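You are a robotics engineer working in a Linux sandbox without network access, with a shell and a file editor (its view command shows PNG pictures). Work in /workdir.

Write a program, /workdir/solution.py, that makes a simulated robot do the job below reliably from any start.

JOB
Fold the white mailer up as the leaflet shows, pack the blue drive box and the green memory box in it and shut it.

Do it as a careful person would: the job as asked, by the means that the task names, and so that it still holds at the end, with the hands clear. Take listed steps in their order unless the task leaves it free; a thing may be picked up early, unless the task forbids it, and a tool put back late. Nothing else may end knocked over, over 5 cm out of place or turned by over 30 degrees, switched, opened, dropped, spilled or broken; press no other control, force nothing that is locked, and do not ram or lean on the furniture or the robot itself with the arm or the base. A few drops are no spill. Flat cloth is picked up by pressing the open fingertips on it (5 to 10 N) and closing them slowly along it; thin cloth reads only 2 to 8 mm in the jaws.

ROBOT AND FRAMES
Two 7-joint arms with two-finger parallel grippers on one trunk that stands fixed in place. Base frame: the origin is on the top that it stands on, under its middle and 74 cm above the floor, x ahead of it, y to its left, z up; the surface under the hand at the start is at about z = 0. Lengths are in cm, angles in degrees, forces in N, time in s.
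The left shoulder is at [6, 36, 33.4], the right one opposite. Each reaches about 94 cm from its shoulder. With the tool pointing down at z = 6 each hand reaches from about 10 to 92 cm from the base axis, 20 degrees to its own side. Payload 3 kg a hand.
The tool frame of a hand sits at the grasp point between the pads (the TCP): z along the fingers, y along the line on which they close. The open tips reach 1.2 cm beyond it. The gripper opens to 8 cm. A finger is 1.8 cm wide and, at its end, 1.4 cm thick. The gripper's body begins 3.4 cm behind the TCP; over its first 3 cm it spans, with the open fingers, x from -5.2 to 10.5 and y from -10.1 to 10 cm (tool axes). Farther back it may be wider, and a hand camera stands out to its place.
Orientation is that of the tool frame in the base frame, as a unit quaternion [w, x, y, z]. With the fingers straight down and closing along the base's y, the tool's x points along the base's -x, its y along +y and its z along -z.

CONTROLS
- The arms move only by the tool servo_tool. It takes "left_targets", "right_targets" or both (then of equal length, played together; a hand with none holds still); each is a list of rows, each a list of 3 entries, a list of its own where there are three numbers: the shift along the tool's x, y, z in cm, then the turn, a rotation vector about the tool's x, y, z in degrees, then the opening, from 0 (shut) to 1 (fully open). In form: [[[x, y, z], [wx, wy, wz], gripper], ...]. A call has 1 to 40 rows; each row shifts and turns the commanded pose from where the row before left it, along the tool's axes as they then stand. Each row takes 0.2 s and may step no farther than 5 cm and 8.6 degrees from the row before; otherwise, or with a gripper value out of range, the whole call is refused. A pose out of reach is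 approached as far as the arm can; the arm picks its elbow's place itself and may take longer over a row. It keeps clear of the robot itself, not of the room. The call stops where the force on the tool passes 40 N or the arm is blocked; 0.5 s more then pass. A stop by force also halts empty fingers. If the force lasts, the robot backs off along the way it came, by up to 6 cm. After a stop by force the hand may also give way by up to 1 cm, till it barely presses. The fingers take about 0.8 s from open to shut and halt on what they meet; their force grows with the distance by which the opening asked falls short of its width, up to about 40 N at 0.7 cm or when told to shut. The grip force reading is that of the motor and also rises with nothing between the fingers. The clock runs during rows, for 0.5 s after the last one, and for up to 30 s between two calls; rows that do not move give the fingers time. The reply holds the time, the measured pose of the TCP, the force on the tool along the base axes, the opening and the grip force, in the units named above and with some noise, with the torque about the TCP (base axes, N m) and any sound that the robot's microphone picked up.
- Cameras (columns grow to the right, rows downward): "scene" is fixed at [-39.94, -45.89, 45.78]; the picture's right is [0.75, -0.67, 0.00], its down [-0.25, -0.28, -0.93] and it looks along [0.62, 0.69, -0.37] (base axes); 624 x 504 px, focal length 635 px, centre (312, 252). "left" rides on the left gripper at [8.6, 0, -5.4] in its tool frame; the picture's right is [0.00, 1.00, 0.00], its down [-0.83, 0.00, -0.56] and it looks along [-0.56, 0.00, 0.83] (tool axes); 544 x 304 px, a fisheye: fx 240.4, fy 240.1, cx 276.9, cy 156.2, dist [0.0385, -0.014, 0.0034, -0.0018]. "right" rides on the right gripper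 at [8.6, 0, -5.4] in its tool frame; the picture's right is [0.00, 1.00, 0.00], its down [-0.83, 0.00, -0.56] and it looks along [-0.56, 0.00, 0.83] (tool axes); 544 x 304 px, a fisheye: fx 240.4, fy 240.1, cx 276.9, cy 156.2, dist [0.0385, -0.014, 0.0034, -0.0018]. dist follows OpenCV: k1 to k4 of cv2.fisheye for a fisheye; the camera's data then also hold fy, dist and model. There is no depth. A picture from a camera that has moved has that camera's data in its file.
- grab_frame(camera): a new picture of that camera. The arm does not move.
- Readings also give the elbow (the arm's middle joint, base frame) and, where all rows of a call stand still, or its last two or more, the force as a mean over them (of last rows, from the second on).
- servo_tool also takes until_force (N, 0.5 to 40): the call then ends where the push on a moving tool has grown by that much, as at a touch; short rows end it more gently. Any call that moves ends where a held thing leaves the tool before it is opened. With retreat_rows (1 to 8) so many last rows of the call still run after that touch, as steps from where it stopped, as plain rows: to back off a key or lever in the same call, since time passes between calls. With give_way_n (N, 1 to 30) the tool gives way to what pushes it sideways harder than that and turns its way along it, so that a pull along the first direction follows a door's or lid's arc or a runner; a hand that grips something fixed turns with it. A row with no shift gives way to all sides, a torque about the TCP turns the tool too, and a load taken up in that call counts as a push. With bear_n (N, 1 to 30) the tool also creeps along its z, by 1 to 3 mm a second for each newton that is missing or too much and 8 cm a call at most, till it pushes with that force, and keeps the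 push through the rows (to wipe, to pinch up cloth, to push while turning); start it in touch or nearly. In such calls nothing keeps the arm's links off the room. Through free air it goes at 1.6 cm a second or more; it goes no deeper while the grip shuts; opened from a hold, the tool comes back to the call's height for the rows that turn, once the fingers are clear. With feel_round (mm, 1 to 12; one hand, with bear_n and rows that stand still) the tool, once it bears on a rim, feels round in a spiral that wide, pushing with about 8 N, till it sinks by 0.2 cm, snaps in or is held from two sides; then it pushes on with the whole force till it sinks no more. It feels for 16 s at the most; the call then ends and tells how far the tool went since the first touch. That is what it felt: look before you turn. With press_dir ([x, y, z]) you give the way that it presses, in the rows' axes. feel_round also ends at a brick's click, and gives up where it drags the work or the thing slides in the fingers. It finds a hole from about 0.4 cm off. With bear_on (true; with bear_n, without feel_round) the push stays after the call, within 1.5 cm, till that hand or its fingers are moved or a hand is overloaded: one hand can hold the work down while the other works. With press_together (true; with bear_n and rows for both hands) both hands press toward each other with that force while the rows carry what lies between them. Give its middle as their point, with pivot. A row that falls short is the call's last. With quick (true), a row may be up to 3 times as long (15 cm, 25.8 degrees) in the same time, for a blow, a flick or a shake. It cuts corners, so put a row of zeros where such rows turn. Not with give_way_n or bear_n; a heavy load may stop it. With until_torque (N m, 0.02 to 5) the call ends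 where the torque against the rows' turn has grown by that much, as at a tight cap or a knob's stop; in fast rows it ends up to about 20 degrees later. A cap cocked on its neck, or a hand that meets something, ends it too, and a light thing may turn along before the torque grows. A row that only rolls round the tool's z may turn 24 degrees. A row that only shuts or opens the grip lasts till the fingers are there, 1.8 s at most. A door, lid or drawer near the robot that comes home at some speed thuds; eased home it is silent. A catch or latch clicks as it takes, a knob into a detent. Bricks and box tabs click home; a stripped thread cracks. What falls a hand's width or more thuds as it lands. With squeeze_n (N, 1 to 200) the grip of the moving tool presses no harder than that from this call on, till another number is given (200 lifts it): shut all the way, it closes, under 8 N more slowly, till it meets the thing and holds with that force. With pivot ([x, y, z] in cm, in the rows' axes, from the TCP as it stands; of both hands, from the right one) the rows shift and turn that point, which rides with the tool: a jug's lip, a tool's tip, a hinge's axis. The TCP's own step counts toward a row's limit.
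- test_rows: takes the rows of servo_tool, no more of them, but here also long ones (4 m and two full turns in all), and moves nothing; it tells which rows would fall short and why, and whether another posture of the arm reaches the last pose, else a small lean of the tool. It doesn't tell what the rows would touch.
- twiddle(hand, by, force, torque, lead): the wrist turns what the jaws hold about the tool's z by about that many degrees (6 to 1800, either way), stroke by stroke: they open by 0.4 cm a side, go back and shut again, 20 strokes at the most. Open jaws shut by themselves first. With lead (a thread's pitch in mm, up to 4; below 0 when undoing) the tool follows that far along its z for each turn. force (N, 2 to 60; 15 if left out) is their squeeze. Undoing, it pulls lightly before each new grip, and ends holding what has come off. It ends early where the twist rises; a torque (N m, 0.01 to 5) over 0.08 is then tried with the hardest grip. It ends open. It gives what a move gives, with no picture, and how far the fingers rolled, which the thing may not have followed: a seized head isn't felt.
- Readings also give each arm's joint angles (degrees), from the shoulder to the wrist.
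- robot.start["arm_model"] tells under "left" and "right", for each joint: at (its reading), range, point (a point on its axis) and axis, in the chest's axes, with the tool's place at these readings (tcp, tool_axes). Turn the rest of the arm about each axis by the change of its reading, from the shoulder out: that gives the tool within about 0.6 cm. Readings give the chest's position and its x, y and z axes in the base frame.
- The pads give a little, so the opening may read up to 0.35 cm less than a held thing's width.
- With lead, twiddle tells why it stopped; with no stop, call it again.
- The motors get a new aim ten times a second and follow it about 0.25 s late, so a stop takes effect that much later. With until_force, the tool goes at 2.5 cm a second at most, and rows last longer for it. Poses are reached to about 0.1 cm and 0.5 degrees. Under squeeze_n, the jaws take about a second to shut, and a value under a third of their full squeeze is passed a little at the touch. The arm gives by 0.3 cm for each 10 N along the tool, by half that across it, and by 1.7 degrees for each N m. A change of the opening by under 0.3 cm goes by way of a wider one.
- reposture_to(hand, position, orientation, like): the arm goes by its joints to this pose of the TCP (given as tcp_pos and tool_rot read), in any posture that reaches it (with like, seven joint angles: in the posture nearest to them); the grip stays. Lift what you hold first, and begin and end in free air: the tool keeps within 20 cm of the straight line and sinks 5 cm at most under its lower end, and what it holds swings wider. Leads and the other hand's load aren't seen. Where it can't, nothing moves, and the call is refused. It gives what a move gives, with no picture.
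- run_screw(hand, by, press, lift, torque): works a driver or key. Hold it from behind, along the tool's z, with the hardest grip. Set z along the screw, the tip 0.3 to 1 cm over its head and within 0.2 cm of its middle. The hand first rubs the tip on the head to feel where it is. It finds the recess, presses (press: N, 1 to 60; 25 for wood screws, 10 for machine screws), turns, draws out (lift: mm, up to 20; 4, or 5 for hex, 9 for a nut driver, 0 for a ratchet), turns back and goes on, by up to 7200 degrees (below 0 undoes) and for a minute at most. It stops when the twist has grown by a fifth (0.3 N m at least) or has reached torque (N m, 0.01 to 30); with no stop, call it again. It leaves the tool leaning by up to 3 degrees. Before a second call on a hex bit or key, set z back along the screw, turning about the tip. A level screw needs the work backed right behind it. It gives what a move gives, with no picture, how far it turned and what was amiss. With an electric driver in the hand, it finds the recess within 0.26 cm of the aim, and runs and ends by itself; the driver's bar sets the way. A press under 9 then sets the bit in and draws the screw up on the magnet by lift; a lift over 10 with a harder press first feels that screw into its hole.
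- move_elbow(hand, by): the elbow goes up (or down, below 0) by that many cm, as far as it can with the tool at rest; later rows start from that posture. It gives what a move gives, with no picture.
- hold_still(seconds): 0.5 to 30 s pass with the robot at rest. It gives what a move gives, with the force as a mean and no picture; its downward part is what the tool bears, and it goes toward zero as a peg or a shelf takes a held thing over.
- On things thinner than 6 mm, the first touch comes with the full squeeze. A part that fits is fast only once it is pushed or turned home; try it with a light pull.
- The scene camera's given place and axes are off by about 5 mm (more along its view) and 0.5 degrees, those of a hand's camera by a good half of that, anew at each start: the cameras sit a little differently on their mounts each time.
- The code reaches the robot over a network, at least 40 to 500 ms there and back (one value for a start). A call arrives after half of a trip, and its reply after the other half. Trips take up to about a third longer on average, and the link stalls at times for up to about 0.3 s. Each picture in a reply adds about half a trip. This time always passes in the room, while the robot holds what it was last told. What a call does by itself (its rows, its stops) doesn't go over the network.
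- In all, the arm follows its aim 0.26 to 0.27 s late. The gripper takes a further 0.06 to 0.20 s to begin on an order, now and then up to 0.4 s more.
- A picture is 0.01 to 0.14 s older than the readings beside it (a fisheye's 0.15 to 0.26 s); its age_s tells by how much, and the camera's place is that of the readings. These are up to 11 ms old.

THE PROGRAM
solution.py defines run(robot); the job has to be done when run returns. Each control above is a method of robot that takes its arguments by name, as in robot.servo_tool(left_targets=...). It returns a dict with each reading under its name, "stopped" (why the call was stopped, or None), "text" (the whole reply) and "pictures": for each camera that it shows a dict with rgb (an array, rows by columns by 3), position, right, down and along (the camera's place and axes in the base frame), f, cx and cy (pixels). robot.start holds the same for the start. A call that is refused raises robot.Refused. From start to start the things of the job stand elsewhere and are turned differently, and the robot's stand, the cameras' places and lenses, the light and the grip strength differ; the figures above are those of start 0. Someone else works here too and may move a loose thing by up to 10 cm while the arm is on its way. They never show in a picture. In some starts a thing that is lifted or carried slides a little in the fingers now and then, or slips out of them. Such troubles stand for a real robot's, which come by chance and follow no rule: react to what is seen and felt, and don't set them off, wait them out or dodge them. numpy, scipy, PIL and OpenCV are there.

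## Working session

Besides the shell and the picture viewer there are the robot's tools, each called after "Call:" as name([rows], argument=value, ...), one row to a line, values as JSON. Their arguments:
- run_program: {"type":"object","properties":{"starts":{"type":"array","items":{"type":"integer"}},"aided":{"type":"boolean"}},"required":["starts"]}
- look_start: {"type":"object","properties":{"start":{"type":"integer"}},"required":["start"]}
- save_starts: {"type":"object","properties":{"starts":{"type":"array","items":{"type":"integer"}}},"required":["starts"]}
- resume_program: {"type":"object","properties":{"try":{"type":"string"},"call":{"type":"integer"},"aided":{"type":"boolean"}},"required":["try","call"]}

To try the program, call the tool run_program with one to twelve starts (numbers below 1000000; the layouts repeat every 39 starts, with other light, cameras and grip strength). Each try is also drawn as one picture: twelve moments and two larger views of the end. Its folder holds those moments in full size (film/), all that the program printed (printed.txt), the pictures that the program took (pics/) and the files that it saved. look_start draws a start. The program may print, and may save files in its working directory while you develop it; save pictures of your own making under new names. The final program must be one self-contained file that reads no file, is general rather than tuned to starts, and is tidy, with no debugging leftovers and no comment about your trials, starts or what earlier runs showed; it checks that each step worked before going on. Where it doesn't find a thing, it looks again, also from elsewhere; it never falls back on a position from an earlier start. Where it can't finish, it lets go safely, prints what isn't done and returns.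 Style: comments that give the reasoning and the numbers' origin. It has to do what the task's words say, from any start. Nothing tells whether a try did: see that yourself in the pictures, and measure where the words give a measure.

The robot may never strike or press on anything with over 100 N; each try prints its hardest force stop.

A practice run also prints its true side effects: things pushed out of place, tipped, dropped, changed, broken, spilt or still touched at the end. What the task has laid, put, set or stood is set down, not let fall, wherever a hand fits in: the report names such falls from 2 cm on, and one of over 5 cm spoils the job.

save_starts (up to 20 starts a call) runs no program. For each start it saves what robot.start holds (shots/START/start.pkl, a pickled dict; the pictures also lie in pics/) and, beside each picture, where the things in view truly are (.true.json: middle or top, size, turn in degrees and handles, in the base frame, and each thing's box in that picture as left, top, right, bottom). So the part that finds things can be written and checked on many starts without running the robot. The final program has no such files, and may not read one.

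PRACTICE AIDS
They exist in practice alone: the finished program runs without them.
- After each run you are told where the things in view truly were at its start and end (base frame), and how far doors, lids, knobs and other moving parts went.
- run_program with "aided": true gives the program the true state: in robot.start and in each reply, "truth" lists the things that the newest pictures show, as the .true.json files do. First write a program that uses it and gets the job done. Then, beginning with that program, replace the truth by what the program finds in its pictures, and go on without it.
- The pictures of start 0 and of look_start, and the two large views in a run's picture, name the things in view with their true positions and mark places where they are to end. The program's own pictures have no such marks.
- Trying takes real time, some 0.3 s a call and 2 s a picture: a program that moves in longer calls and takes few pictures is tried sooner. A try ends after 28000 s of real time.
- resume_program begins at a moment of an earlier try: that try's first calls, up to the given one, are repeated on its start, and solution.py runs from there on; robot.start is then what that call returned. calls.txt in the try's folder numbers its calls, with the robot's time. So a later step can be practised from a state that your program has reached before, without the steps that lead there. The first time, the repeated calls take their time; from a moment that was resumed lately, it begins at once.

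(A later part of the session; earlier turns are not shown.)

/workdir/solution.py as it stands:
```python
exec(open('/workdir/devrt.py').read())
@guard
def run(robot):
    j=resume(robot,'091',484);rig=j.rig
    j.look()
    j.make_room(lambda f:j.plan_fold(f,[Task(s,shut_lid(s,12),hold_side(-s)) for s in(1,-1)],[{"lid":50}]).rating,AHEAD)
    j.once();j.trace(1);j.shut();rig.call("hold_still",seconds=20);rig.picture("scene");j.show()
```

```bash
cd /workdir && cat src/g_strokes.py
```

```text
# ---------------------------------------------------------------- strokes
# All are given in the mailer's frame.  A crease that is held at an angle for some seconds
# springs back to about 0.65 of it less 8 degrees, so flaps are bent well past their place.

TIP = 1.22              # from the TCP to the end of the fingers
PALM = 3.45             # from the TCP back to the hand's body
FINGER = (0.89, 1.34)   # half the width of a fingertip, and its thickness
DWELL = 20              # rows, 4 s


def attitude(side, swivel=0, lean=0, pitch=0):
    """Fingers down.  With no swivel the camera faces that side and the jaws close along y; with
    -90 it faces the front.  Lean tips the wrist to that side, pitch to the front."""
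    return rx(pitch) @ ry(side * lean) @ rz(90 + side * (90 + swivel)) @ ry(180)


def tips(point, lead, rotation, opening, *manner, **named):
    """The waypoint with the fingertips at the point: their middle along the axes where lead is 0,
    and their outermost corner along those where it is 1 or -1."""
    extent = np.abs(rotation[:3, :2]) @ (FINGER[0], FINGER[1] + opening / 2)
    pose = shift(*(point - extent * lead)) @ rotation @ shift(0, 0, -TIP)
    return Way(pose, opening, *manner, **named)


def carried(way, motion, stride=1.5):
    return way._replace(pose=motion @ way.pose, stride=stride, force=0)


def bear_down(point, rotation, opening=0, force=21):
    """Press on the card.  The rotation has to be askew, for tips that lie flat catch and jerk."""
    def at(height, *manner):
        return tips(point + vec(0, 0, height), (0, 0, -1), rotation, opening, *manner)

    return [at(4), at(0.6, 1), at(-force / 33, 0.15, force)]


def drag(point, rotation, move):
    """Shift the flat blank with the edge of a fingertip; it follows by about 85 per cent."""
    stroke = bear_down(point, rotation, force=10)
    motion = shift(*move / 0.85)
    return stroke + [carried(stroke[-1], motion, 0.6), carried(stroke[0], motion)]


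def shove(points, rotation):
    """Push the flat blank by an edge, with a corner of the fingertips gliding on the table."""
    stroke = bear_down(points[0], rotation, force=5)
    glide = [carried(stroke[-1], shift(*point - points[0]), 0.4) for point in points[1:]]
    return stroke + glide + [carried(glide[-1], shift(0, 0, 4))]


def pry(side, crease, length, y, rotation, angle):
    """Raise a flap that lies flat: no finger gets under it, so it is pushed on its cut edge and
    taken up by friction, on an arc a little tighter than its own."""
    def at(out, height, *manner):
        return tips((side * (crease + out), y, height), (-side, 0, -1), rotation, 0, *manner)

    stroke = [at(length + 0.8, 4), at(length + 0.6, 0.5, 1), at(length + 0.6, -0.18, 0.1, 6),
              at(length - 0.33, -0.18, 0.1, 15)]
    for a in np.linspace(0, angle, 7)[1:]:
        radius = length - 0.35 + a / 300
        stroke.append(at(radius * cos(a), radius * sin(a) - 0.25 * cos(a), 0.6))
    return stroke


def fold_ear(side, end, angle, pitch):
    """Bend an ear of the flat back (end 1) or front wall (-1) to 140, so that it stays at 82."""
    def at(out, height, lean=0):
        rotation = attitude(side, 0, lean, pitch)
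        return tips((side * (8.5 + out), 7.7 * end, height), (-side, 0, -1), rotation, 0, 0.8)

    if angle < 16:
        stroke = pry(side, 8.5, 4.85, 7.7 * end, attitude(side, 0, -5, pitch), 58)
        stroke += [at(3.4, 4.5, -5), at(5, 3.1, -5)]
    else:
        stroke = [at(5.5, 6, -5)]
    # Now that the edge is off the table, the tip gets under it.
    stroke += [at(out, height, -2) for out, height in (
        (5.3, 1.5), (5.2, 0.4), (4.6, 0.4), (4, 1.3), (3.3, 2.1), (2, 2.9))]
    stroke += [at(3.8 * cos(a), 3.8 * sin(a)) for a in (90, 110, 130, 140)]
    return stroke + stroke[-1:] * DWELL + [at(-2, 4), at(1, 6)]


def ear_grip(side, end, angle, pitch, opening, rise=0, stride=0.8, swivel=-90):
    """The jaws across an ear that stands on its wall, with the wall at this angle."""
    along, off = 2.3, 3.9  # the ear's outer corner, which stays highest as the wall rises
    y = end * (5.4 + along * cos(angle) - off * sin(angle))
    z = CARD / 2 + along * sin(angle) + off * cos(angle) + rise
    x = side * (8.9 if opening > 3 else 8.5)  # a free ear leans outward
    return Way(shift(x, y, z) @ attitude(side, swivel, 0, pitch) @ shift(0, 0, -0.3), opening, stride)


def take_ear(side, end, angle, pitch, swivel=-90):
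    return [ear_grip(side, end, angle, pitch, opening, rise, 1, swivel)
            for opening, rise in ((4.8, 4), (4.8, 0), (2.4, 0), (0, 0), (0, 0))]


def fold_wall(side, end, angle, first, last):
    """Bend a wall to 93 by its ear, so that it stays at about 45.  The hand turns with it from
    the first to the last pitch; for the rest the ear swivels between the pads."""
    stroke = take_ear(side, end, angle, first)
    turned = min(angle + abs(last - first), 80)
    stroke += [ear_grip(side, end, angle + (turned - angle) * t, first + (last - first) * t, 0, -0.2 * t)
               for t in (0.2, 0.4, 0.6, 0.8, 1)]
    stroke += [ear_grip(side, end, a, last, 0, -0.35, 0.3) for a in ((turned + 93) / 2, 93)]
    stroke += stroke[-1:] * DWELL
    # A wall that is let snap back loses some of its fold.
    stroke += [ear_grip(side, end, 92 - a, last - end * a, 0) for a in (10, 20, 30, 42)]
    return stroke + [ear_grip(side, end, 50, last - end * 42, 4, rise, 1.5) for rise in (0, 0, 0, 5)]


def take_front(x, rotation, angle):
    """The jaws across the upright front wall, 2 cm deep."""
    wall = shift(x, -5.4, 0) @ rx(90 - angle)
    return [carried(tips((0, 0, z), (0, 0, 0), rotation, opening), wall)
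            for z, opening in ((8.5, 3.2), (4.1, 3.2), (4.1, 0), (4.1, 0))]


def take_side(side, pitch):
    """The jaws across a locked side, not so hard that they draw its tabs."""
    return [tips((8.5 * side, -1, z), (0, 0, 0), attitude(side, -90, 0, pitch), opening, 1.5, squeeze=14)
            for z, opening in [(8.5, 3.4), (3.8, 3.4)] + [(3.8, 0)] * 6]


def hold_front(side, angle):
    """Hold the mailer down by this end of its front wall, leaning out of the other hand's way."""
    hold = take_front(6.2 * side, attitude(side, 0, 17), angle)
    return hold + [carried(hold[-1], shift(0, 0, -0.3), 0.1)._replace(force=10)]


def carry(grip, motions):
    """Take the mailer along by a grip, and let go of it."""
    return (grip + [carried(grip[-1], motion) for motion in motions]
            + [carried(grip[k], motions[-1]) for k in (1, 1, 1, 0)])


def hold_walls(side, back, front):
    """With the hand lying level, set one finger on each ear of this side and close the jaws:
    friction draws both walls upright, and the mailer is held down."""
    def finger(angle):
        """Where a finger's lower inner edge is.  It rests on the ear's corner, and from 58 degrees
        on with its outer edge on the bevel next to that."""
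        along, off, inset = (3.95, 4.85, 0.25) if angle < 58.5 else (4.52, 3.92, FINGER[1])
        return 5.4 + along * cos(angle) - off * sin(angle) - inset, along * sin(angle) + off * cos(angle)

    def at(back, front, rise, front_lift, *manner):
        (y, z), (front_y, front_z) = finger(back), finger(front)
        opening = min(y + front_y, 8)
        pose = shift(7.9 * side, y, z + rise) @ attitude(side, 180, 78, atan2(z - front_z - front_lift, 8.5))
        return Way(pose @ shift(FINGER[0], -np.sign(pose[1, 1]) * opening / 2, -TIP), opening, *manner)

    # The ears' corners lie farther apart than the jaws open, so the back one is drawn in first.
    drawn = next(a for a in np.arange(back, 180, 0.5) if finger(a)[0] + finger(front)[0] <= 8)
    stroke = [at(back, front, 2.7, 1.2), at(back, front, 0.5, 1.2, 0.6), at(back, front, -0.3, 1.2, 0.15, 12)]
    stroke += [at(a, front, -0.3, 1.2, 0.15) for a in np.linspace(back, drawn, 4)[1:]]
    stroke += [at(drawn, front, -0.3, 0, 0.15), at(drawn, front, -0.5, 0, 0.15, 20)]
    stroke += [at(*angles, -0.5, 0, 0.15) for angles in np.linspace((drawn, front), (90, 90), 17)[1:]]
    return stroke + [at(90, 90, -0.55, 0, 0.15, 20)]


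def lift_side(side):
    """Raise a side's whole strip, straight; pushed lower down, it would bend at the wrong crease."""
    stroke = pry(side, 8.83, 12.1, -0.3, attitude(side, -90, -10, 3), 64)
    return stroke + stroke[-1:] * DWELL + [carried(stroke[-1], shift(x * side, 0, z))
                                           for x, z in ((3, -0.7), (6, -3), (8, 0))]


def roll_side(side):
    """Stand a lifted side up, roll it over the ears and press its tabs into their slots."""
    def at(x, z, opening, lean, *manner, **named):
        rotation = attitude(side, -90, lean)
        return tips((side * x, -0.3, z), (-side, 0, -1), rotation, opening, *manner, **named)

    stroke = [at(22.5, 8, 0, -12), at(21.5, 2.6, 0, -12)]
    stroke += [at(9 + 12 * cos(a), 12 * sin(a) - 1.2, 0, max(0.3 * (a - 100), -12), 1)
               for a in (19, 30, 40, 50, 60, 70, 80, 90)]
    # Over the ears' edges, 6 cm up; the jaws open so that the other finger comes down outside.
    stroke += [at(8.83 + 4.8 * cos(a), 6.15 + 4.8 * sin(a), (a - 90) / 17.6, 0, 0.7)
               for a in (105, 120, 135, 150, 165, 178)]
    stroke += [at(3.9, 5.3, 5, 0, 0.5), at(3.7, 4, 4.2, 0, 0.5), at(3.7, 2.3, 4.2, 0, 0.5)]
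    # A hard pinch, rising, scrapes the tabs over the bottom.  A light one then keeps them over
    # their slots while the palm presses them in, and with none they go fully home.
    stroke += [at(5.1, 2.3, 2.5, 0)] * 3 + [at(6.8, 2.3, 0, 0), at(7.16, 2.4, 0, 0, 0.2)]
    stroke += stroke[-1:] * 2 + [at(6.56, 2.3, 1.2, 0)] * 2
    stroke += [at(7.16, 2.3, 0, 0, squeeze=10)] * 7
    stroke += [at(7.16, 1.4, 0, 0, 0.15, 22, squeeze=10)] + [at(6.56, 1.3, 1.2, 0)] * 3
    stroke += [at(6.56, 1.1, 1.2, 0, 0.15, 24)]
    return stroke + [at(5.66, z, 3, 0, 1.5) for z in (2.1, 2.1, 2.1, 8.5)]


def hold_side(side):
    """Hold the mailer down by the top of a locked side; a level hand is out of the lid's way."""
    return bear_down(vec(8.4 * side, 0, 6.2), attitude(side, 180, 78), 7.2, 22)


def fold_wing(side, lean):
    """Bend a wing of the upright lid to 150, so that it stays square.  One finger of the open hand
    pushes it, which keeps the hand's body beside the lid.  It begins low and far out, and rubs
    toward the crease; else the lid would bend instead."""
    def at(angle, radius, z=10.7, stride=0.6):
        lid = np.interp(angle, (90, 150), (6.3, 7))  # it gives way backward
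        point = side * (7.7 + radius * cos(angle)), lid - radius * sin(angle), z
        rotation = attitude(side, -90, lean, np.interp(angle, (20, 75), (-4, 15)))
        return tips(point, (-side, -1 if angle < 95 else 1, 1), rotation, 8, stride)

    stroke = [at(-12, 7, 12), at(-20, 4.6, 10.7, 1)]
    stroke += [at(*where) for where in (
        (0, 4.4), (25, 4.15), (50, 3.9), (72, 3.8), (90, 3.9), (110, 2.6), (130, 3.3), (152, 3.8))]
    stroke += stroke[-1:] * DWELL
    return stroke + [at(130, 3.6), at(100, 3.5), at(72, 5.5), at(60, 7.5, 14, 2)]


def fold_tuck(side, lean, lid):
    """Pinch the tuck flap from above and turn it about its crease; `lid` is the lid's pose."""
    def at(angle, off, opening, stride=1):
        crease = lid @ shift(2 * side, 21.75, CARD / 2) @ rx(angle - 90)
        return carried(tips((0, 0, off), (0, 0, 0), attitude(side, 0, lean), opening), crease, stride)

    stroke = [at(0, 8, 5), at(0, 2.4, 5), at(0, 2.4, 0), at(0, 2.4, 0)]
    stroke += [at(angle, 2.4, 0) for angle in range(10, 51, 10)]
    stroke += stroke[-1:] * DWELL + [at(angle, 2.4, 0) for angle in (38, 26)]
    return stroke + [at(26, 2.4, 5)] * 3 + [at(26, 8, 5)]


def shut_lid(side, lean, tuck):
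    """Bend the tuck flap square with the palm.  Then one finger bears on the lid and the other
    draws the flap in, like thumb and forefinger.  The flap keeps some of its spring, so that its
    rub on the front wall holds the lid down.  `tuck` is the flap's pose."""
    def palm(y, z, stride):
        pose = shift(2 * side, y + 1, z + 0.27 + 1.7 * sin(lean)) @ attitude(side, 0, lean, 15)
        return Way(pose @ shift(0, 0, PALM), 8, stride)

    def at(slope, along, opening, stride=0.5):
        """The back finger's edge on the lid, this far from its crease."""
        point = 2 * side, 5.8 - along * cos(slope), 6.15 + along * sin(slope)
        way = tips(point, (0, 0, -1), attitude(side, 0, lean, 1), opening)
        return carried(way, shift(0, -opening / 2, -0.13), stride)

    _, y, z = apply(tuck, (0, 26.95, CARD / 2))
    stroke = [palm(y, z + 7, 2), palm(y, z + 0.5, 1), palm(y, z - 0.5, 0.2), palm(1.4, 15.9, 0.3)]
    stroke += stroke[-1:] * DWELL + [palm(1.6, 19, 0.4)]
    stroke += [at(slope, 9, 8, 1) for slope in range(100, 39, -10)] + [at(32, 9.2, 8)]
    stroke += [at(32, 9.2, 6.1)] * 2 + [at(33, 4.8, 6.1, 0.4), at(28, 4.5, 6.1, 0.2), at(18, 4.5, 6.1, 0.2)]
    stroke += [at(12, 7, 6.1, 0.4), at(3, 8.5, 6.1, 0.4), at(-2, 8.5, 6.1, 0.2)]
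    return stroke + stroke[-1:] * DWELL + [at(10, 8.5, 6.1, 0.2), at(45, 12, 6.1, 1)]


def pick(along, rotation):
    """Take a box across its width; in the box's own frame."""
    return [tips((along, 0, z), (0, 0, -1), rotation, opening, stride) for z, opening, stride in (
        (8, 8, 2.5), (2.5, 8, 2.5), (0.5, 8, 0.5), (0.5, 0, 1), (0.5, 0, 1), (4, 0, 1))]


def put(grip, width, height, away=(0, 0, 1)):
    """Set down a box held by this grip, coming from `away`; in the frame where it is to lie."""
    def at(distance, opening, stride):
        return Way(shift(*vec(*away) * distance) @ grip, opening, stride)

    return [at(height, 0, 1), at(1.2, 0, 1), at(0.1, 0, 0.3),
            *[at(0.1, width + 0.7, 1)] * 4, at(8, width + 0.7, 1.5)]


def pack(colour):
    """Ways to put a box into the mailer.  The hand's body is twice as wide as the mailer is deep,
    so only the short green box can be laid on the bottom, from front to back.  The blue one
    goes across it, with the hand pitched to pass between the lid and the front wall."""
    if colour == "green":
        grips = [tips((0, 0.35, 1.7), (0, 0, 0), attitude(1, -90), 0)]
    else:
        grips = [tips((0, 0.5, 4.15), (0, 0, 0), attitude(side, swivel, 0, 26), 0)
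                 for swivel in (-24, 156) for side in (1, -1)]
    return [put(grip.pose, BOX_SIZE[colour][1], 8, (0, -0.2, 1)) for grip in grips]
```

```bash
cd /workdir && cat src/j_job.py; cat mk.sh; cat devrt.py; cat last.sh
```

```text
# ---------------------------------------------------------------- the job

class Task(NamedTuple):
    """One way of making a fold."""
    side: int  # of the mailer, from which the working hand comes; 0 for either
    stroke: list
    hold: list = None


def spots(xs, ys, yaws):
    return [vec(*spot) for spot in product(xs, ys, yaws)]


# Both arms have to reach the mailer, and raised card has to clear the post, the arms' feet and
# the leaflet.  That leaves these spots (x, y, yaw), among which each step picks with the model.
LID_AWAY = spots((8, 6), (0,), (-90,))
LID_ASIDE = spots((13, 11), (-7, -4), (-135,))
LID_NEAR = (spots((32, 30, 27), (-3, -10), (110, 100)) + spots((25,), (-10,), (110,))
            + spots((22, 21, 19), (-8, -6), (120, 130)))
WALLS_UP = spots((21, 24, 27), (5, 8), (108, 95))
AHEAD = spots((21, 24, 27), (0,), (90,))
FOR_WING = {side: spots((24, 27, 21), (-10 * side, -14 * side), (90 - 15 * side, 90 - 27 * side))
            for side in (1, -1)}
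FOR_TUCK = AHEAD + spots((22,), (0, -5), (60, 45))


class Job(Mover):
    """The steps."""

    def __init__(self, rig):
        super().__init__(rig)
        self.zone = np.zeros(GRID.shape[:2], bool)  # the cells that the mailer needs

    def attempt(self, what, step, is_done, look, tries=4):
        for _ in range(tries):
            if is_done():
                return
            try:
                step()
            except Mishap as mishap:
                print("%s: %s" % (what, mishap))
                self.back_off()
                look()
        if not is_done():
            raise Unfinished(what)

    def clear_zone(self, frames):
        """Take the boxes out of the way of the mailer as it goes through these frames."""
        zone = footprint(np.concatenate([self.mailer.at(frame).points() for frame in frames]), 2)
        for colour in list(self.boxes):
            self.attempt("setting the %s box aside" % colour,
                         lambda: self.set_aside(colour, zone | self.zone),
                         lambda: not np.any(zone & footprint(self.boxes[colour].points(), 0)),
                         lambda: self.search_box(colour))

    def plan_fold(self, frame, tasks, folds):
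        """The best plan for the tasks with the mailer in this frame; `folds` are the angles that
        its creases go through."""
        states = [self.mailer.at(frame).folded(angles) for angles in ({}, *folds)]
        room = min(map(self.room_for, states)) + 0.5
        plans = []
        for task in tasks:
            pressed = [way.pose[:3, 3] for way in task.stroke + (task.hold or []) if way.force]
            if room > 0.8 and self.is_on_table(frame, [(0, 0, 0)] + pressed):
                plans += [self.plan(frame, hand, task.stroke, task.hold, states)
                          for hand in HANDS if SIDE[hand] * task.side * frame[1, 0] >= 0]
        plan = best_of(plans)
        return plan._replace(rating=min(plan.rating, room))

    def make_room(self, rate, choice_of_spots):
        """Bring the mailer to where the arms have room; rate(frame) tells how much they have."""
        def distance(spot):
            return norm(way_to(self.mailer.frame, spot) / (1, 1, 4))

        def move():
            plan, frames = self.plan_move(spot)
            self.clear_zone(frames)
            self.carry_out(plan)
            self.look(self.mailer.at(frames[-1]))

        def is_there():
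            return distance(spot) < 0.6 or rate(self.mailer.frame) > min(rating - 0.6, 1.5)

        if rate(self.mailer.frame) < 1.5:
            rating, spot = best_of((rate(on_table(*spot)), spot)
                                   for spot in sorted(choice_of_spots, key=distance))[:2]
            if rating < 0:
                raise Mishap("there is no room for it anywhere")
            self.attempt("moving the mailer", move, is_there, self.look, tries=10)

    def make_fold(self, tasks, folds, choice_of_spots):
        self.make_room(lambda frame: self.plan_fold(frame, tasks, folds).rating, choice_of_spots)
        self.clear_zone([self.mailer.frame])
        self.carry_out(self.plan_fold(self.mailer.frame, tasks, folds))

    def fold(self, what, tasks, folds, least, choice_of_spots):
        """Repeat a fold till its creases are seen at their least angles.  `tasks` makes the
        strokes for the angles that the mailer has; the last of `folds` is what should stay."""
        unsure = {name: (0, 96) for name in folds[-1]}

        def step():
            self.make_fold(tasks(self.mailer.angles), folds, choice_of_spots)
            self.look(self.mailer.folded(folds[-1]), unsure)

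        self.attempt(what, step, lambda: all(self.mailer.angles[n] > least[n] for n in least),
                     lambda: self.look(unsure=unsure))

    def ear(self, wall, side, pitches, choice_of_spots):
        name, end = (wall + " ear", side), 1 if wall == "back" else -1

        def tasks(angles):
            point = vec(-6 * side, 7.7 * end, CARD)
            return [Task(side, fold_ear(side, end, angles[name], pitch),
                         bear_down(point, attitude(-side, 0, 6, pitch))) for pitch in pitches]

        self.fold("folding a %s ear" % wall, tasks, [{name: 82}], {name: 70}, choice_of_spots)

    def wall(self, name, side, pitches, choice_of_spots):
        def tasks(angles):
            return [Task(0, fold_wall(side, 1 if name == "back" else -1, angles[name], *pitches))]

        self.fold("folding the %s wall" % name, tasks, [{name: a} for a in (6, 20, 93, 45)],
                  {name: 36}, choice_of_spots)

    def side(self, side):
        strip = [(name, side) for name in ("outer", "top", "inner")]
        walls = {"back": 84, "front": 86}
        choice_of_spots = LID_NEAR if side == 1 else WALLS_UP

        def lifts(angles):
            hold = bear_down(vec(-16.5, 0, CARD), attitude(-1, 0, 8, 3))
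            return [Task(side, lift_side(side), hold if side == 1 else hold_front(1, angles["front"]))]

        def rolls(angles):
            hold = hold_walls(-1, angles["back"], angles["front"])
            return [Task(side, roll_side(side), hold if side == 1 else hold_front(1, angles["front"]))]

        self.fold("lifting a side", lifts, [{strip[0]: 64}, {strip[0]: 27}], {strip[0]: 11},
                  choice_of_spots)
        self.fold("rolling a side over", rolls, [walls, dict.fromkeys(strip, 90) | walls],
                  dict.fromkeys(strip, 75), choice_of_spots)

    def fold_up(self):
        lid_away = self.mailer.frame[0, 1] > 0
        way = [LID_AWAY[0], LID_ASIDE[0]] if lid_away else [LID_NEAR[0]]
        frames = frames_along(self.mailer.frame, way + [(22, -8, 120), (26, -10, 105), WALLS_UP[0]])
        self.zone = footprint(np.concatenate([self.mailer.at(frame).points() for frame in frames]), 2)
        for side in (1, -1):
            self.ear("back", side, *(((-18, -10), LID_AWAY) if lid_away else ((14,), LID_NEAR)))
        self.wall("back", *((-1, (-45, 12), LID_ASIDE) if lid_away else (1, (-25, 35), LID_NEAR)))
        for side in (1, -1):
            self.ear("front", side, (-3, -12), LID_NEAR)
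        self.wall("front", 1, (45, -12), LID_NEAR)
        for side in (1, -1):
            self.side(side)

    def pack(self, colour):
        def plan_packing(frame, hand):
            return best_of(self.plan(frame, hand, stroke, None, [self.mailer.at(frame)])
                           for stroke in pack(colour))

        def step():
            taking = next(self.pick_plans(colour, (0,)), None)
            if not taking:
                return self.set_aside(colour, self.zone)
            self.make_room(lambda frame: plan_packing(frame, taking.hand).rating, AHEAD)
            self.transfer(colour, taking, plan_packing(self.mailer.frame, taking.hand))
            del self.boxes[colour]
            self.look()

        self.attempt("packing the %s box" % colour, step, lambda: colour not in self.boxes,
                     lambda: self.search_box(colour), tries=4)

    def wing(self, side):
        def tasks(angles):
            hold = take_front(-3.4 * side, attitude(-side, 0, 3), angles["front"])
            return [Task(side, fold_wing(side, lean), hold) for lean in (15, 11)]

        name = "wing", side
        self.fold("folding a wing", tasks, [{name: 90}], {name: 65}, FOR_WING[side])

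    def tuck(self):
        def tasks(angles):
            lid = self.mailer.at(np.eye(4)).poses["lid"]
            return [Task(0, fold_tuck(side, lean, lid)) for lean in (0, 25) for side in (1, -1)]

        self.fold("folding the tuck flap", tasks, [{"tuck": 50}], {"tuck": 35}, FOR_TUCK)

    def shut(self):
        def tasks(angles):
            return [Task(side, shut_lid(side, 12), hold_side(-side)) for side in (1, -1)]

        self.fold("shutting the lid", tasks, [{"lid": 50}, {"lid": 96, "tuck": 84}], {"lid": 88}, AHEAD)


# ./mk.sh 'code'  (fresh start)   or   ./mk.sh RUN CALL 'code'  (resume); code goes into run(), j = job
if [ $# -eq 1 ]; then H="j=Dev(robot)"; C="$1"; else H="j=resume(robot,'$1',$2)"; C="$3"; fi
printf "exec(open('/workdir/devrt.py').read())\n@guard\ndef run(robot):\n    %s;rig=j.rig\n" "$H" > /workdir/solution.py; echo "$C" | sed 's/^/    /' >> /workdir/solution.py
"""development runtime: loads src/*.py into one namespace and adds logging"""
import glob,time,pickle,os
for _f in sorted(glob.glob(os.environ.get('SRC','/workdir/src')+'/*.py')): exec(compile(open(_f).read(),_f,'exec'))
np.set_printoptions(precision=1,suppress=True,linewidth=200)
LOG=open('log.txt','w');ST=open('states.pkl','wb')
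def log(*a): print(*a,file=LOG,flush=True)
SH={'back wall':'back','front wall':'front','lid':'lid','tuck flap':'tuck'}
for _s,_n in((1,'right'),(-1,'left')):
    for _a,_b in(('back ear',)*2,('front ear',)*2,('inner wall','inner'),('outer wall','outer'),('wall top','top'),('lid wing','wing')): SH[f'{_n} {_a}']=(_b,_s)
def short(k): return k[:1].upper() if isinstance(k,str) else 'lr'[k[1]>0]+''.join(w[0] for w in k[0].split())
class Spy:
    def __init__(s,robot,n=0):
        s.r=robot;s.start=robot.start;s.Refused=robot.Refused;s.n=n;s.T={};s.ang={};s.last=s.start
        if 'left_tcp_pos' not in s.start: s.start=s.hold_still(seconds=.5)
        s.note(s.start)
    def note(s,r):
        for t in r.get('truth',[]):
            s.T[t['name']]=t
            if 'now' in t: s.ang[SH[t['name'][13:]]]=t['now']
    def M(s): t=s.T['white mailer'];return on_table(*t['centre'][:2],t['yaw'])
    def __getattr__(s,name):
        def f(**kw):
            try: r=getattr(s.r,name)(**kw)
            except s.Refused as e: log('  REFUSED',str(e)[:60],*([kw['hand'],s.last[kw['hand']+'_joint angles'],np.round(kw['like']).tolist(),s.last[OTHER[kw['hand']]+'_joint angles']] if 'like' in kw else []));raise
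            s.n+=1;s.note(r)
            if name=='grab_frame':
                pickle.dump(dict(pic=r['pictures'][kw['camera']],cam=kw['camera'],r={k:v for k,v in s.last.items() if k!='pictures'},T=dict(s.T),ang=dict(s.ang)),open(f'pic{s.n:03d}.pkl','wb'))
            elif 'left_tcp_pos' in r:
                s.last=r;pickle.dump({'n':s.n,**{k:v for k,v in r.items() if k!='pictures'}},ST);ST.flush()
                if name=='reposture_to' and np.abs(vec(*kw['like'])-r[kw['hand']+'_joint angles']).max()>8: log('  posture',vec(*kw['like']),r[kw['hand']+'_joint angles'])
                for l in r['text'].split('\n'):
                    if not l.startswith(('time','left_','right_','chest','left joints allow','right joints allow','stops so far','hardest press')): log(f'  {s.n}>>',l[:130])
            return r
        return f
def A(d): return ' '.join(f'{short(k)}{v:.0f}' for k,v in d.items() if abs(v)>2.5)
class Dev(Job):
    def __init__(s,robot,n=0):
        s.spy=Spy(robot,n);Job.__init__(s,Rig(s.spy));s.verbose=False
        rig=s.rig;feel=rig.feel
        def f(h,d,F):
            o=feel(h,d,F);s.felt.append(f'{h[0]}{F:.0f}:{o@d:.2f}');return o
        rig.feel=f;s.felt=[]
    def show(s,tag='',hs=HANDS):
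        M=s.mailer.frame;I=inverse(M);r=s.rig;t=s.spy.T.get('white mailer')
        log(s.spy.n,tag,*[f'{h[0]}:{(I@r.pose(h)@shift(0,0,TIP))[:3,3]} F{(r.force(h)@M[:3,:3]).round()} w{r.width(h):.1f}' for h in hs if r.pose(h)[2,3]<26],*([spot_of(I@s.spy.M()) if norm(spot_of(I@s.spy.M())/(1,1,4))>.4 else '',f"tilt{t['tilt']}" if t['tilt'] else '',s.delta()] if t else []))
    def once(s): s.attempt=lambda w,step,done,look,tries=1: Job.attempt(s,w,step,done,look,tries)
    def delta(s):
        o=vars(s).setdefault('shown',dict(s.mailer.angles));d={k:v for k,v in s.spy.ang.items() if abs(v-o[k])>2.5};o.update(d);return ' '.join(f'{short(k)}{v:.0f}' for k,v in d.items())
    def look(s,*a,**k):
        try: Job.look(s,*a,**k)
        finally:
            m=s.mailer;t=s.spy.T.get('white mailer')
            log(s.spy.n,f't{s.rig.reading["time"]:.0f}',*s.felt,'see',spot_of(m.frame),A({k:v for k,v in m.angles.items() if abs(v-getattr(s,'old',{}).get(k,0))>2}),*(['| true',spot_of(inverse(m.frame)@s.spy.M()),' '.join(f'{short(k)}{v:.0f}' for k,v in s.spy.ang.items() if abs(v-m.angles[k])>3.5)] if t else []));s.felt=[];s.old=m.angles
        s.save()
    def save(s): pickle.dump(dict(cams={h:vars(c) for h,c in s.cameras.items()},m=(s.mailer.frame,s.mailer.angles),boxes={c:b.frame for c,b in s.boxes.items()},rest={k:v for k,v in vars(s).items() if k in('table','free','fixed','packed','zone')}),open(f'job{s.spy.n}.pkl','wb'))
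    def load(s,f):
        d=pickle.load(open(f,'rb'));vars(s).update(d['rest']);s.mailer=Body(BLANK,*d['m']);s.boxes={c:Body(BOXES[c],F) for c,F in d['boxes'].items()};s.old=s.mailer.angles
        for h in HANDS: vars(s.cameras[h]).update(d['cams'][h])
    def take_places(s,p): s.felt.append(f'{p.hand} {p.rating:.1f}');Job.take_places(s,p)
    def trace(s,every=3):
        "log after every few waypoints"
        rig=s.rig;play=Rig.play.__get__(rig)
        def f(h,ways):
            if len(ways)==1: return play(h,ways)
            cut=[k for k in range(1,len(ways)) if ways[k].opening!=ways[k-1].opening or not np.allclose(ways[k].pose,ways[k-1].pose)][every-1::every]
            for a,b in zip([0]+cut,cut+[len(ways)]):
                play(h,ways[a:b])
                if ways: s.show(f'w{b-1} o{rig.force(OTHER[h])[2]:.0f}',[h])
        rig.play=f if every else play
def resume(robot,run,n):
    j=Dev(robot,n);j.load(glob.glob(f'/workdir/runs/{run}*/job{n}.pkl')[0]);return j
def guard(f):
    def run(robot):
        global print
        import traceback,builtins
        print=lambda *a,**k: builtins.print(*a,**k) if k else log('!',*[str(x)[:110] for x in a])
        try: f(robot)
        except Exception as e: log('CRASH',repr(e),[(x.name,x.lineno) for x in traceback.extract_tb(e.__traceback__)[-5:]])
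    return run
d=$(ls -d /workdir/runs/* | tail -${1:-1}); for x in $d; do echo $x; sed 's/  */ /g;s/\[ /[/g;s/ \]/]/g;s/out of reach, approached as far as the arm can/OOR/;s/(1 is at the shoulder)//' $x/log.txt | grep -v posture | sed "s/: the force on the tool passed its limit//;s/ (the readings.*//" | cut -c1-${2:-200}; done
```

```bash
cd /workdir && cat src/a_head.py src/b_arm.py src/c_card.py src/d_plan.py
```

```text
"""Fold the white mailer, pack the blue and the green box in it and shut it.

Lengths are in cm, angles in degrees, forces in N.  A pose is a 4 x 4 matrix.
"""
import re
from itertools import product, takewhile
from typing import NamedTuple

import cv2
import numpy as np
from scipy.sparse.csgraph import dijkstra
from scipy.spatial import cKDTree
from scipy.spatial.transform import Rotation

HANDS = ("left", "right")
SIDE = {"left": 1, "right": -1}  # sign of base y on that arm's side
OTHER = {"left": "right", "right": "left"}


class Unfinished(Exception):
    """A step failed and its retries are used up."""


# ---------------------------------------------------------------- geometry

def vec(*values):
    return np.array(values, float)


def cos(angle):
    return np.cos(np.radians(angle))


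def sin(angle):
    return np.sin(np.radians(angle))


def atan2(y, x):
    return np.degrees(np.arctan2(y, x))


def acos(value):
    return np.degrees(np.arccos(np.clip(value, -1, 1)))


def wrap(angle, period=360):
    return (angle + period / 2) % period - period / 2


def norm(v):
    return np.sqrt(dot(v, v))


def dot(a, b):
    return np.sum(np.multiply(a, b), axis=-1)


def unit(v):
    return v / (norm(v)[..., None] + 1e-12)


def shift(x, y, z):
    pose = np.eye(4)
    pose[:3, 3] = x, y, z
    return pose


def turn(rotation_vector):
    pose = np.eye(4)
    pose[:3, :3] = cv2.Rodrigues(np.radians(vec(*rotation_vector)))[0]
    return pose


def rx(angle):
    return turn((angle, 0, 0))


def ry(angle):
    return turn((0, angle, 0))


def rz(angle):
    return turn((0, 0, angle))


def on_table(x, y, yaw):
    return shift(x, y, 0) @ rz(yaw)


def inverse(pose):
    return np.linalg.inv(pose)


def apply(pose, points):
    return np.asarray(points, float) @ pose[:3, :3].T + pose[:3, 3]


def step_between(a, b):
    """Shift and rotation vector that lead from pose a to pose b, in a's axes."""
    rotation = Rotation.from_matrix(a[:3, :3].T @ b[:3, :3])
    return (b[:3, 3] - a[:3, 3]) @ a[:3, :3], rotation.as_rotvec(degrees=True)


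def line(a, b, stride, swing):
    """Poses after a up to b, at most `stride` cm and `swing` degrees apart."""
    move, rotation = step_between(a, b)
    count = int(np.ceil(max(norm(move) / stride, norm(rotation) / swing, 1)))
    return [a @ shift(*move * k / count) @ turn(rotation * k / count) for k in range(1, count + 1)]


# ---------------------------------------------------------------- the arms
# Link lengths and joint ranges are those of robot.start["arm_model"].  The left arm's
# readings mirror the right arm's, so one chain serves both.

SHOULDER = vec(6, -36, 33.4)
UPPER_ARM, FOREARM, ELBOW_OFFSET, WRIST_OFFSET, HAND_LENGTH = 31.6, 38.4, 8.25, 8.8, 20.7
JOINT_LOW = vec(-164, -99, -164, 6, -164, -33, -209)
JOINT_HIGH = vec(164, 99, 164, 174, 164, 179, 119)
MIRROR = {"left": vec(1, -1, 1), "right": vec(1, 1, 1)}


def swung(v, axis, angle):
    """v, at right angles to the axis, turned about it."""
    return v * cos(angle)[..., None] + np.cross(axis, v) * sin(angle)[..., None]


def angle_about(axis, a, b):
    return atan2(dot(np.cross(a, b), axis), dot(a, b))


def chain(hand, joints):
    """For postures (n, 7): the tool's poses, a point on each joint's axis, and the axes."""
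    q = np.atleast_2d(joints).T
    axes = [np.tile(vec(0, 1, 0), (q.shape[1], 1)), np.tile(vec(0, 0, 1), (q.shape[1], 1))]
    # Each axis is the last but one, turned about the last; joint 6 counts the same way as 4.
    for angle in q:
        axes.append(swung(axes[-2], axes[-1], angle))
    tool_y, axes = axes[-1], np.stack(axes[1:-1], 1)
    z3, z4, z5, z6, z7 = axes[:, 2], axes[:, 3], axes[:, 4], axes[:, 5], axes[:, 6]
    shoulder = SHOULDER + 0 * z3
    elbow = shoulder + UPPER_ARM * z3 + ELBOW_OFFSET * np.cross(z4, z3)
    wrist = elbow + FOREARM * z5 - ELBOW_OFFSET * np.cross(z4, z5)
    flange = wrist + WRIST_OFFSET * np.cross(z7, z6)
    mirror = MIRROR[hand]
    poses = np.tile(np.eye(4), (len(z3), 1, 1))
    columns = np.cross(tool_y, z7), tool_y * mirror[1], z7, flange + HAND_LENGTH * z7
    poses[:, :3] = np.stack(columns, -1) * mirror[:, None]
    points = np.stack([shoulder, shoulder, shoulder, elbow, wrist, wrist, flange], 1)
    return poses, points * mirror, axes * mirror


def postures(hand, pose, spacing=4):
    """All postures within the joints' ranges that give this pose, sampled along joint 7."""
    mirror = MIRROR[hand]
    x, y, z, tcp = pose[:3].T * mirror
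    y = y * mirror[1]
    q7 = np.repeat(np.arange(JOINT_LOW[6], JOINT_HIGH[6], spacing), 4)
    wrist_branch = np.resize([1, 1, -1, -1], len(q7))
    shoulder_branch = np.resize([1, -1], len(q7))
    offset = np.outer(sin(q7), y) - np.outer(cos(q7), x)
    z6 = np.outer(sin(q7), x) + np.outer(cos(q7), y)
    reach = tcp - HAND_LENGTH * z - WRIST_OFFSET * offset - SHOULDER
    span, toward = norm(reach), unit(reach)
    # The triangle shoulder, elbow, wrist fixes joint 4 and the forearm's angle to its base line.
    upper, fore = np.hypot(UPPER_ARM, ELBOW_OFFSET), np.hypot(FOREARM, ELBOW_OFFSET)
    q4 = (180 + atan2(ELBOW_OFFSET, UPPER_ARM) + atan2(ELBOW_OFFSET, FOREARM)
          - acos((upper ** 2 + fore ** 2 - span ** 2) / (2 * upper * fore)))
    slant = acos((fore ** 2 + span ** 2 - upper ** 2) / (2 * fore * span))
    slant += atan2(ELBOW_OFFSET, FOREARM)
    ratio = cos(slant) / np.hypot(toward @ z, dot(toward, offset))
    q6 = wrap(atan2(dot(toward, offset), toward @ z) + wrist_branch * acos(ratio))
    z5 = np.outer(cos(q6), z) + sin(q6)[:, None] * offset
    z4 = unit(np.cross(toward, z5))
    z3 = swung(z5, z4, -q4)
    q1 = atan2(z3[:, 1] * shoulder_branch, z3[:, 0] * shoulder_branch)
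    z2 = np.stack([-sin(q1), cos(q1), 0 * q1], 1)
    q = np.stack([q1, shoulder_branch * acos(z3[:, 2]), angle_about(z3, z2, z4), q4,
                  angle_about(z5, z4, z6), q6, q7], 1)
    return q[(np.abs(ratio) < 1) & np.all((q > JOINT_LOW) & (q < JOINT_HIGH), 1)]


def follow(hand, joints, poses):
    """How postures (n, 7) go along tool poses with the least joint motion, as the servo does."""
    q, track = np.array(joints, float), []
    for pose in poses:
        for _ in range(2):
            now, points, axes = chain(hand, q)
            axes = axes * MIRROR[hand][1]
            twist = np.cross(now[:, :3, :3], pose[:3, :3], axisa=1, axisb=0).sum(1) / 2
            error = np.concatenate([(pose[:3, 3] - now[:, :3, 3]) / 20, twist], 1)
            jacobian = np.concatenate([np.cross(axes, now[:, None, :3, 3] - points) / 20, axes], 2)
            gram = jacobian.transpose(0, 2, 1) @ jacobian + 1e-4 * np.eye(6)
            q = q + np.degrees(jacobian @ np.linalg.solve(gram, error[..., None]))[..., 0]
        track.append(q)
    return np.stack(track, 1)


# ---------------------------------------------------------------- the mailer
# Mailer frame: origin under the middle of the bottom, x to the right, y toward the lid.
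# The outlines are those of the flat blank, measured on rectified pictures.  Panels at the
# two sides are keyed (name, side), with side +1 for right and -1 for left.

CARD = 0.3  # thickness; the creases lie in its middle


class Panel:
    """A flat convex slab that turns on its parent about a crease."""

    def __init__(self, outline, parent=None, crease=(0, 0), axis=(0, 0, 0), thickness=CARD):
        self.parent, self.axis, self.half = parent, vec(*axis), thickness / 2
        self.crease = vec(*crease, self.half)
        corners = np.array([(x, y, self.half) for x, y in outline])
        rim = []  # points along the outline, each with its tangent and its outward normal
        for a, b in zip(corners, np.roll(corners, -1, 0)):
            outward = np.cross(unit(b - a), (0, 0, 1))
            outward *= np.sign(outward @ (a - corners.mean(0)))
            rim += [(point, unit(b - a), outward)
                    for point in np.linspace(a, b, int(norm(b - a) / 0.6) + 1, endpoint=False)]
        self.rim, self.tangents, self.outward = np.array(rim).transpose(1, 0, 2)
        grid = np.mgrid[-21:22, -11:28, self.half:self.half + 0.5].reshape(3, -1).T
        inside = np.all(dot(grid[:, None] - self.rim, self.outward) < 0, 1)
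        self.points = np.concatenate([self.rim, grid[inside]])


def rectangle(x0, x1, y0, y1):
    return [(x0, y0), (x1, y0), (x1, y1), (x0, y1)]


def blank():
    tuck = [(-7.15, 21.75), (7.15, 21.75), (7.15, 25.3), (5.5, 26.95), (-5.5, 26.95), (-7.15, 25.3)]
    panels = {
        "bottom": Panel(rectangle(-8.83, 8.83, -5.4, 5.4)),
        "front": Panel(rectangle(-8.5, 8.5, -11.22, -5.4), "bottom", (0, -5.4), (-1, 0, 0)),
        "back": Panel(rectangle(-8.5, 8.5, 5.4, 11.3), "bottom", (0, 5.4), (1, 0, 0)),
        "lid": Panel(rectangle(-7.7, 7.7, 11.3, 21.75), "back", (0, 11.3), (1, 0, 0)),
        "tuck": Panel(tuck, "lid", (0, 21.75), (1, 0, 0)),
    }
    ear = [(8.5, 5.65), (13.35, 5.65), (13.35, 9.35), (10.9, 10.85), (8.5, 10.95)]
    wing = [(7.7, 11.45), (9, 11.8), (10.3, 12.7), (12.55, 15.8), (12.55, 19.1), (7.7, 20.8)]
    for side in (1, -1):
        for name, parent, outline in (
                ("front ear", "front", [(x, -y) for x, y in ear]),
                ("back ear", "back", ear),
                ("wing", "lid", wing),
                ("outer", "bottom", rectangle(8.83, 14.73, -5.45, 5.45)),
                ("top", ("outer", side), rectangle(14.73, 15.4, -5.05, 5.05)),
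                ("inner", ("top", side), [(15.4, -5.05), (21, -4.75), (21, 4.75), (15.4, 5.05)])):
            outline = [(side * x, y) for x, y in outline]
            panels[name, side] = Panel(outline, parent, outline[0], (0, -side, 0))
    return panels


BLANK = blank()
BOX_SIZE = {"blue": (10.5, 4.5, 1.6), "green": (8.8, 4.6, 1.6)}
BOXES = {colour: {"box": Panel(rectangle(-a / 2, a / 2, -b / 2, b / 2), thickness=height)}
         for colour, (a, b, height) in BOX_SIZE.items()}


class Body:
    """The mailer or a box as it is believed to be: its frame and the angles of its creases."""

    def __init__(self, panels, frame, angles=None):
        self.panels, self.frame = panels, frame
        self.angles = {name: 0.0 for name in panels} | (angles or {})
        self.poses = {None: frame}
        for name, panel in panels.items():
            fold = turn(panel.axis * self.angles[name])
            fold[:3, 3] = panel.crease - fold[:3, :3] @ panel.crease
            self.poses[name] = self.poses[panel.parent] @ fold

    def at(self, frame):
        return Body(self.panels, frame, self.angles)

    def moved(self, x, y, yaw):
        return self.at(self.frame @ on_table(x, y, yaw))

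    def folded(self, angles):
        return Body(self.panels, self.frame, self.angles | angles)

    def points(self):
        return np.concatenate([apply(self.poses[name], panel.points)
                               for name, panel in self.panels.items()])


# ---------------------------------------------------------------- keeping clear
# The robot is modelled by balls (x, y, z, radius).  Sizes come from the stated size of the
# gripper and from pictures of the links.

HAND_BALLS = np.array(
    [(0, y, z, r) for y in np.linspace(-7.8, 7.8, 7) for z, r in ((-5.6, 2.4), (-8.5, 2.9))]
    + [(0, 6.3, -12.5, 2.7), (0, -6.3, -12.5, 2.7), (0, 0, -12.7, 4.5), (0, 0, -16.7, 4.5),
       (0, 0, -20.7, 4.6), (0, 0, -24.3, 4.6), (-3.5, 0, -6, 2.2), (6, 0, -8, 1.2),
       (9.1, 0, -6.4, 2.1)])
POST_BALLS = np.array(
    [(0, 0, 1.5, 5.3), (0, 0, 6, 3.6)] + [(x, 0, 9.5, 2.3) for x in (-8, -4, 0, 2.7, 5.3)]
    + [(-0.18 * (z - 9), 0, z, 2.3) for z in range(12, 80, 4)])
PEDESTAL = np.array([(6, -36, z, 10.3 if z < 20 else 6) for z in (2, 7.5, 13, 23, 28, 33.4)])
FIXED_BALLS = np.concatenate([POST_BALLS, PEDESTAL, PEDESTAL * vec(1, -1, 1, 1)])

RANDOM = np.random.default_rng(0)


def hand_balls(poses, opening=None, load=()):
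    """Balls of the hand at poses (n, 4, 4); with an opening, those of the fingers too."""
    balls = [*HAND_BALLS, *load]
    if opening is not None:
        for s in (1, -1):
            balls += [(0, s * (opening / 2 + 0.67), 0.3, 1), (0, s * (opening / 2 + 1.5), -2, 1.3)]
    balls = np.array(balls)
    centres = balls[:, :3] @ poses[:, :3, :3].transpose(0, 2, 1) + poses[:, None, :3, 3]
    return np.concatenate([centres, 0 * centres[..., :1] + balls[:, 3:]], -1)


def arm_balls(hand, joints):
    """Tool poses, balls from shoulder to elbow, and balls from there to the wrist."""
    poses, points, axes = chain(hand, joints)
    shoulder, elbow, wrist, flange = (points[:, k] for k in (0, 3, 4, 6))
    z2, z3, z4, z5 = (axes[:, k] for k in (1, 2, 3, 4))
    bulge = axes[:, 5]  # either forearm passes its wrist on the inner side
    upper = ([(shoulder + d * z2, 5.6) for d in (-7.5, 7.5)]
             + [(shoulder + d * z3, 5.9) for d in (7, 13, 19, 25)]
             + [(elbow + d * z4, 5.5) for d in (-6, 0, 6)]
             + [(wrist - d * z5, 5.6) for d in (31, 23)])
    lower = [(wrist - d * z5 + b * bulge, r) for d, b, r in (
        (18, 5.2, 4.2), (13.5, 8, 3.2), (9, 8.8, 3.2), (5, 9.5, 3.4), (0, 8.2, 5), (0, 3.5, 5),
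        (0, -0.5, 5))] + [((wrist + flange) / 2, 4.7)]
    return poses, *(np.stack([np.insert(centre, 3, radius, 1) for centre, radius in part], 1)
                    for part in (upper, lower))


def gap(balls, others):
    """Least distance from each set of balls (n, k, 4) to the balls `others` (.., m, 4)."""
    a, b = balls[..., :3], others[..., :3]
    square = dot(a, a)[..., None] + dot(b, b)[..., None, :] - 2 * a @ np.swapaxes(b, -1, -2)
    return (np.sqrt(np.abs(square)) - balls[..., 3:] - others[..., None, :, 3]).min((-1, -2))


def whole_arm(hand, joints, opening=0, load=()):
    poses, upper, lower = arm_balls(hand, joints)
    return np.concatenate([upper, lower, hand_balls(poses, opening, load)], 1)


class Room:
    """What an arm has to keep clear of: fixed things, the work and the other arm."""

    def __init__(self, fixed, work, other_arm):
        self.fixed, self.work, self.other_arm = fixed, cKDTree(work), other_arm.reshape(-1, 4)

    @staticmethod
    def distance(tree, balls):
        near = tree.query(balls[..., :3], distance_upper_bound=13)[0]
        return (np.minimum(near, 13) - balls[..., 3]).min(-1)

    def clearance(self, hand, joints, opening=None, load=()):
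        """Free space round postures (n, 7).  Without an opening the hand is at work: its
        distance to the table and the card is then set by the stroke, and not judged here."""
        poses, upper, lower = arm_balls(hand, joints)
        moving = np.concatenate([lower, hand_balls(poses, opening, load)], 1)
        whole = np.concatenate([upper, moving], 1)
        off_work = whole if opening is not None else np.concatenate([upper, lower], 1)
        # The robot refuses to bring a forearm nearer than 2.5 cm to its shoulder, and beyond
        # x = -28 and 64 there may be the wall at which the table stands.
        return np.min([3 * (gap(moving, upper[:, :4]) - 2.7),
                       gap(moving, FIXED_BALLS), gap(upper, POST_BALLS),
                       gap(whole, self.other_arm),
                       self.distance(self.fixed, whole) / (1 if opening is None else 2.5),
                       self.distance(self.work, off_work),
                       (off_work[..., 2] - off_work[..., 3]).min(1),
                       (46 - np.abs(whole[..., 0] - 18) - whole[..., 3]).min(1)], 0)


def joint_room(joints):
    """Distance to the joints' ends, weighed like cm of clearance."""
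    room = np.minimum(joints - JOINT_LOW, JOINT_HIGH - joints) / vec(8, 5, 8, 2, 8, 4, 6)
    return room.min(-1)


def rated_tracks(hand, room, poses):
    """Ways for the arm to go along the poses, best first, with their ratings."""
    path = [poses[0]]
    for pose in poses[1:]:
        move, rotation = step_between(path[-1], pose)
        if norm(move) > 1 or norm(rotation) > 4:
            path += line(path[-1], pose, 2.5, 10)
    starts = postures(hand, poses[0], 6)
    if len(starts):
        starts = starts[room.clearance(hand, starts) > -1]
    if not len(starts):
        return np.zeros((0, len(path), 7)), np.zeros(0)
    tracks = follow(hand, starts, path)
    # Large joint steps mark a pass close to a singular posture, where the servo may flip.
    jerk = np.abs(np.diff(tracks, axis=1, prepend=tracks[:, :1])).max((1, 2))
    ease = np.minimum(joint_room(tracks).min(1), (50 - jerk) / 8)
    keep = np.argsort(-ease)[:40]
    tracks, ease = tracks[keep], ease[keep]
    clear = room.clearance(hand, tracks.reshape(-1, 7)).reshape(len(tracks), -1).min(1)
    # Beyond 3 cm more room is worth nothing; then the plainest posture wins.
    oddness = np.abs(tracks[..., [2, 4]]).mean((1, 2)) / 90
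    ratings = np.minimum(np.minimum(ease, clear), 3) - 0.5 * oddness
    order = np.argsort(-ratings)
    return tracks[order], ratings[order]


class Route:
    """A way through free air between two postures, made of straight moves of the joints."""

    def __init__(self, hand, room, start, goal, opening, load):
        self.hand, self.room, self.opening, self.load = hand, room, opening, load
        self.ends = np.array([start, goal])
        self.room_at_ends = room.clearance(hand, self.ends, opening, load)

    def are_free(self, joints, margin):
        # The ends may lie close to the work, so the margin asked grows with the way from them.
        way = np.abs(joints[:, None] - self.ends).max(-1)
        needed = np.minimum(margin, (self.room_at_ends - 0.3 + way / 25).min(1))
        return self.room.clearance(self.hand, joints, self.opening, self.load) > needed

    def is_passable(self, a, b, margin):
        joints = np.linspace(a, b, int(np.abs(b - a).max() / 3) + 3)
        tcp = chain(self.hand, joints)[0][:, :3, 3]
        # reposture_to allows a detour of 20 cm and a dip of 5 cm; a load is not swung that wide.
        detour = norm(tcp - np.linspace(tcp[0], tcp[-1], len(tcp))).max()
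        return (detour < (17 - 4 * margin if len(self.load) else 16)
                and tcp[:, 2].min() > min(tcp[0, 2], tcp[-1, 2]) - 3.5
                and all(self.are_free(part, margin).all() for part in (joints[2::5], joints)))

    def stations(self, count):
        """Postures to pass through: backed off from either end, and scattered between the ends."""
        stations = [self.ends[0] + RANDOM.random((count, 1)) * (self.ends[1] - self.ends[0])
                    + RANDOM.normal(0, np.linspace(5, 45, count)[:, None], (count, 7))]
        for end, pose in zip(self.ends, chain(self.hand, self.ends)[0]):
            for way in (vec(0, 0, 1), -pose[:3, 2], vec(1, 0, 1), vec(0.5, SIDE[self.hand], 0.5)):
                stations.append(follow(self.hand, [end], [shift(*way * d) @ pose for d in (4, 8, 12)])[0])
        stations = np.concatenate(stations[::-1])
        return stations[joint_room(stations) > 1]

    def search(self, margin, count):
        """The shortest way over the stations; a leg is checked only when a way needs it."""
        stations = self.stations(3 * count)
        stations = np.concatenate([self.ends, stations[self.are_free(stations, margin)][:count]])
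        tcp = chain(self.hand, stations)[0][:, :3, 3]
        lengths = 20 + norm(stations[:, None] - stations) + 4 * norm(tcp[:, None] - tcp)
        passed = set()
        for _ in range(3 * count):
            following = dijkstra(lengths, indices=1, return_predecessors=True)[1]
            legs = [(0, following[0])]
            while legs[-1][1] != 1:
                legs.append((legs[-1][1], following[legs[-1][1]]))
            for a, b in set(legs) - passed:
                if not self.is_passable(stations[a], stations[b], margin):
                    lengths[a, b] = lengths[b, a] = 1e6
                    lengths[[a, b]] += 3  # other legs from there may well be blocked too
                    break
                passed.add((a, b))
            else:
                return [stations[b] for _, b in legs]
        return None
```

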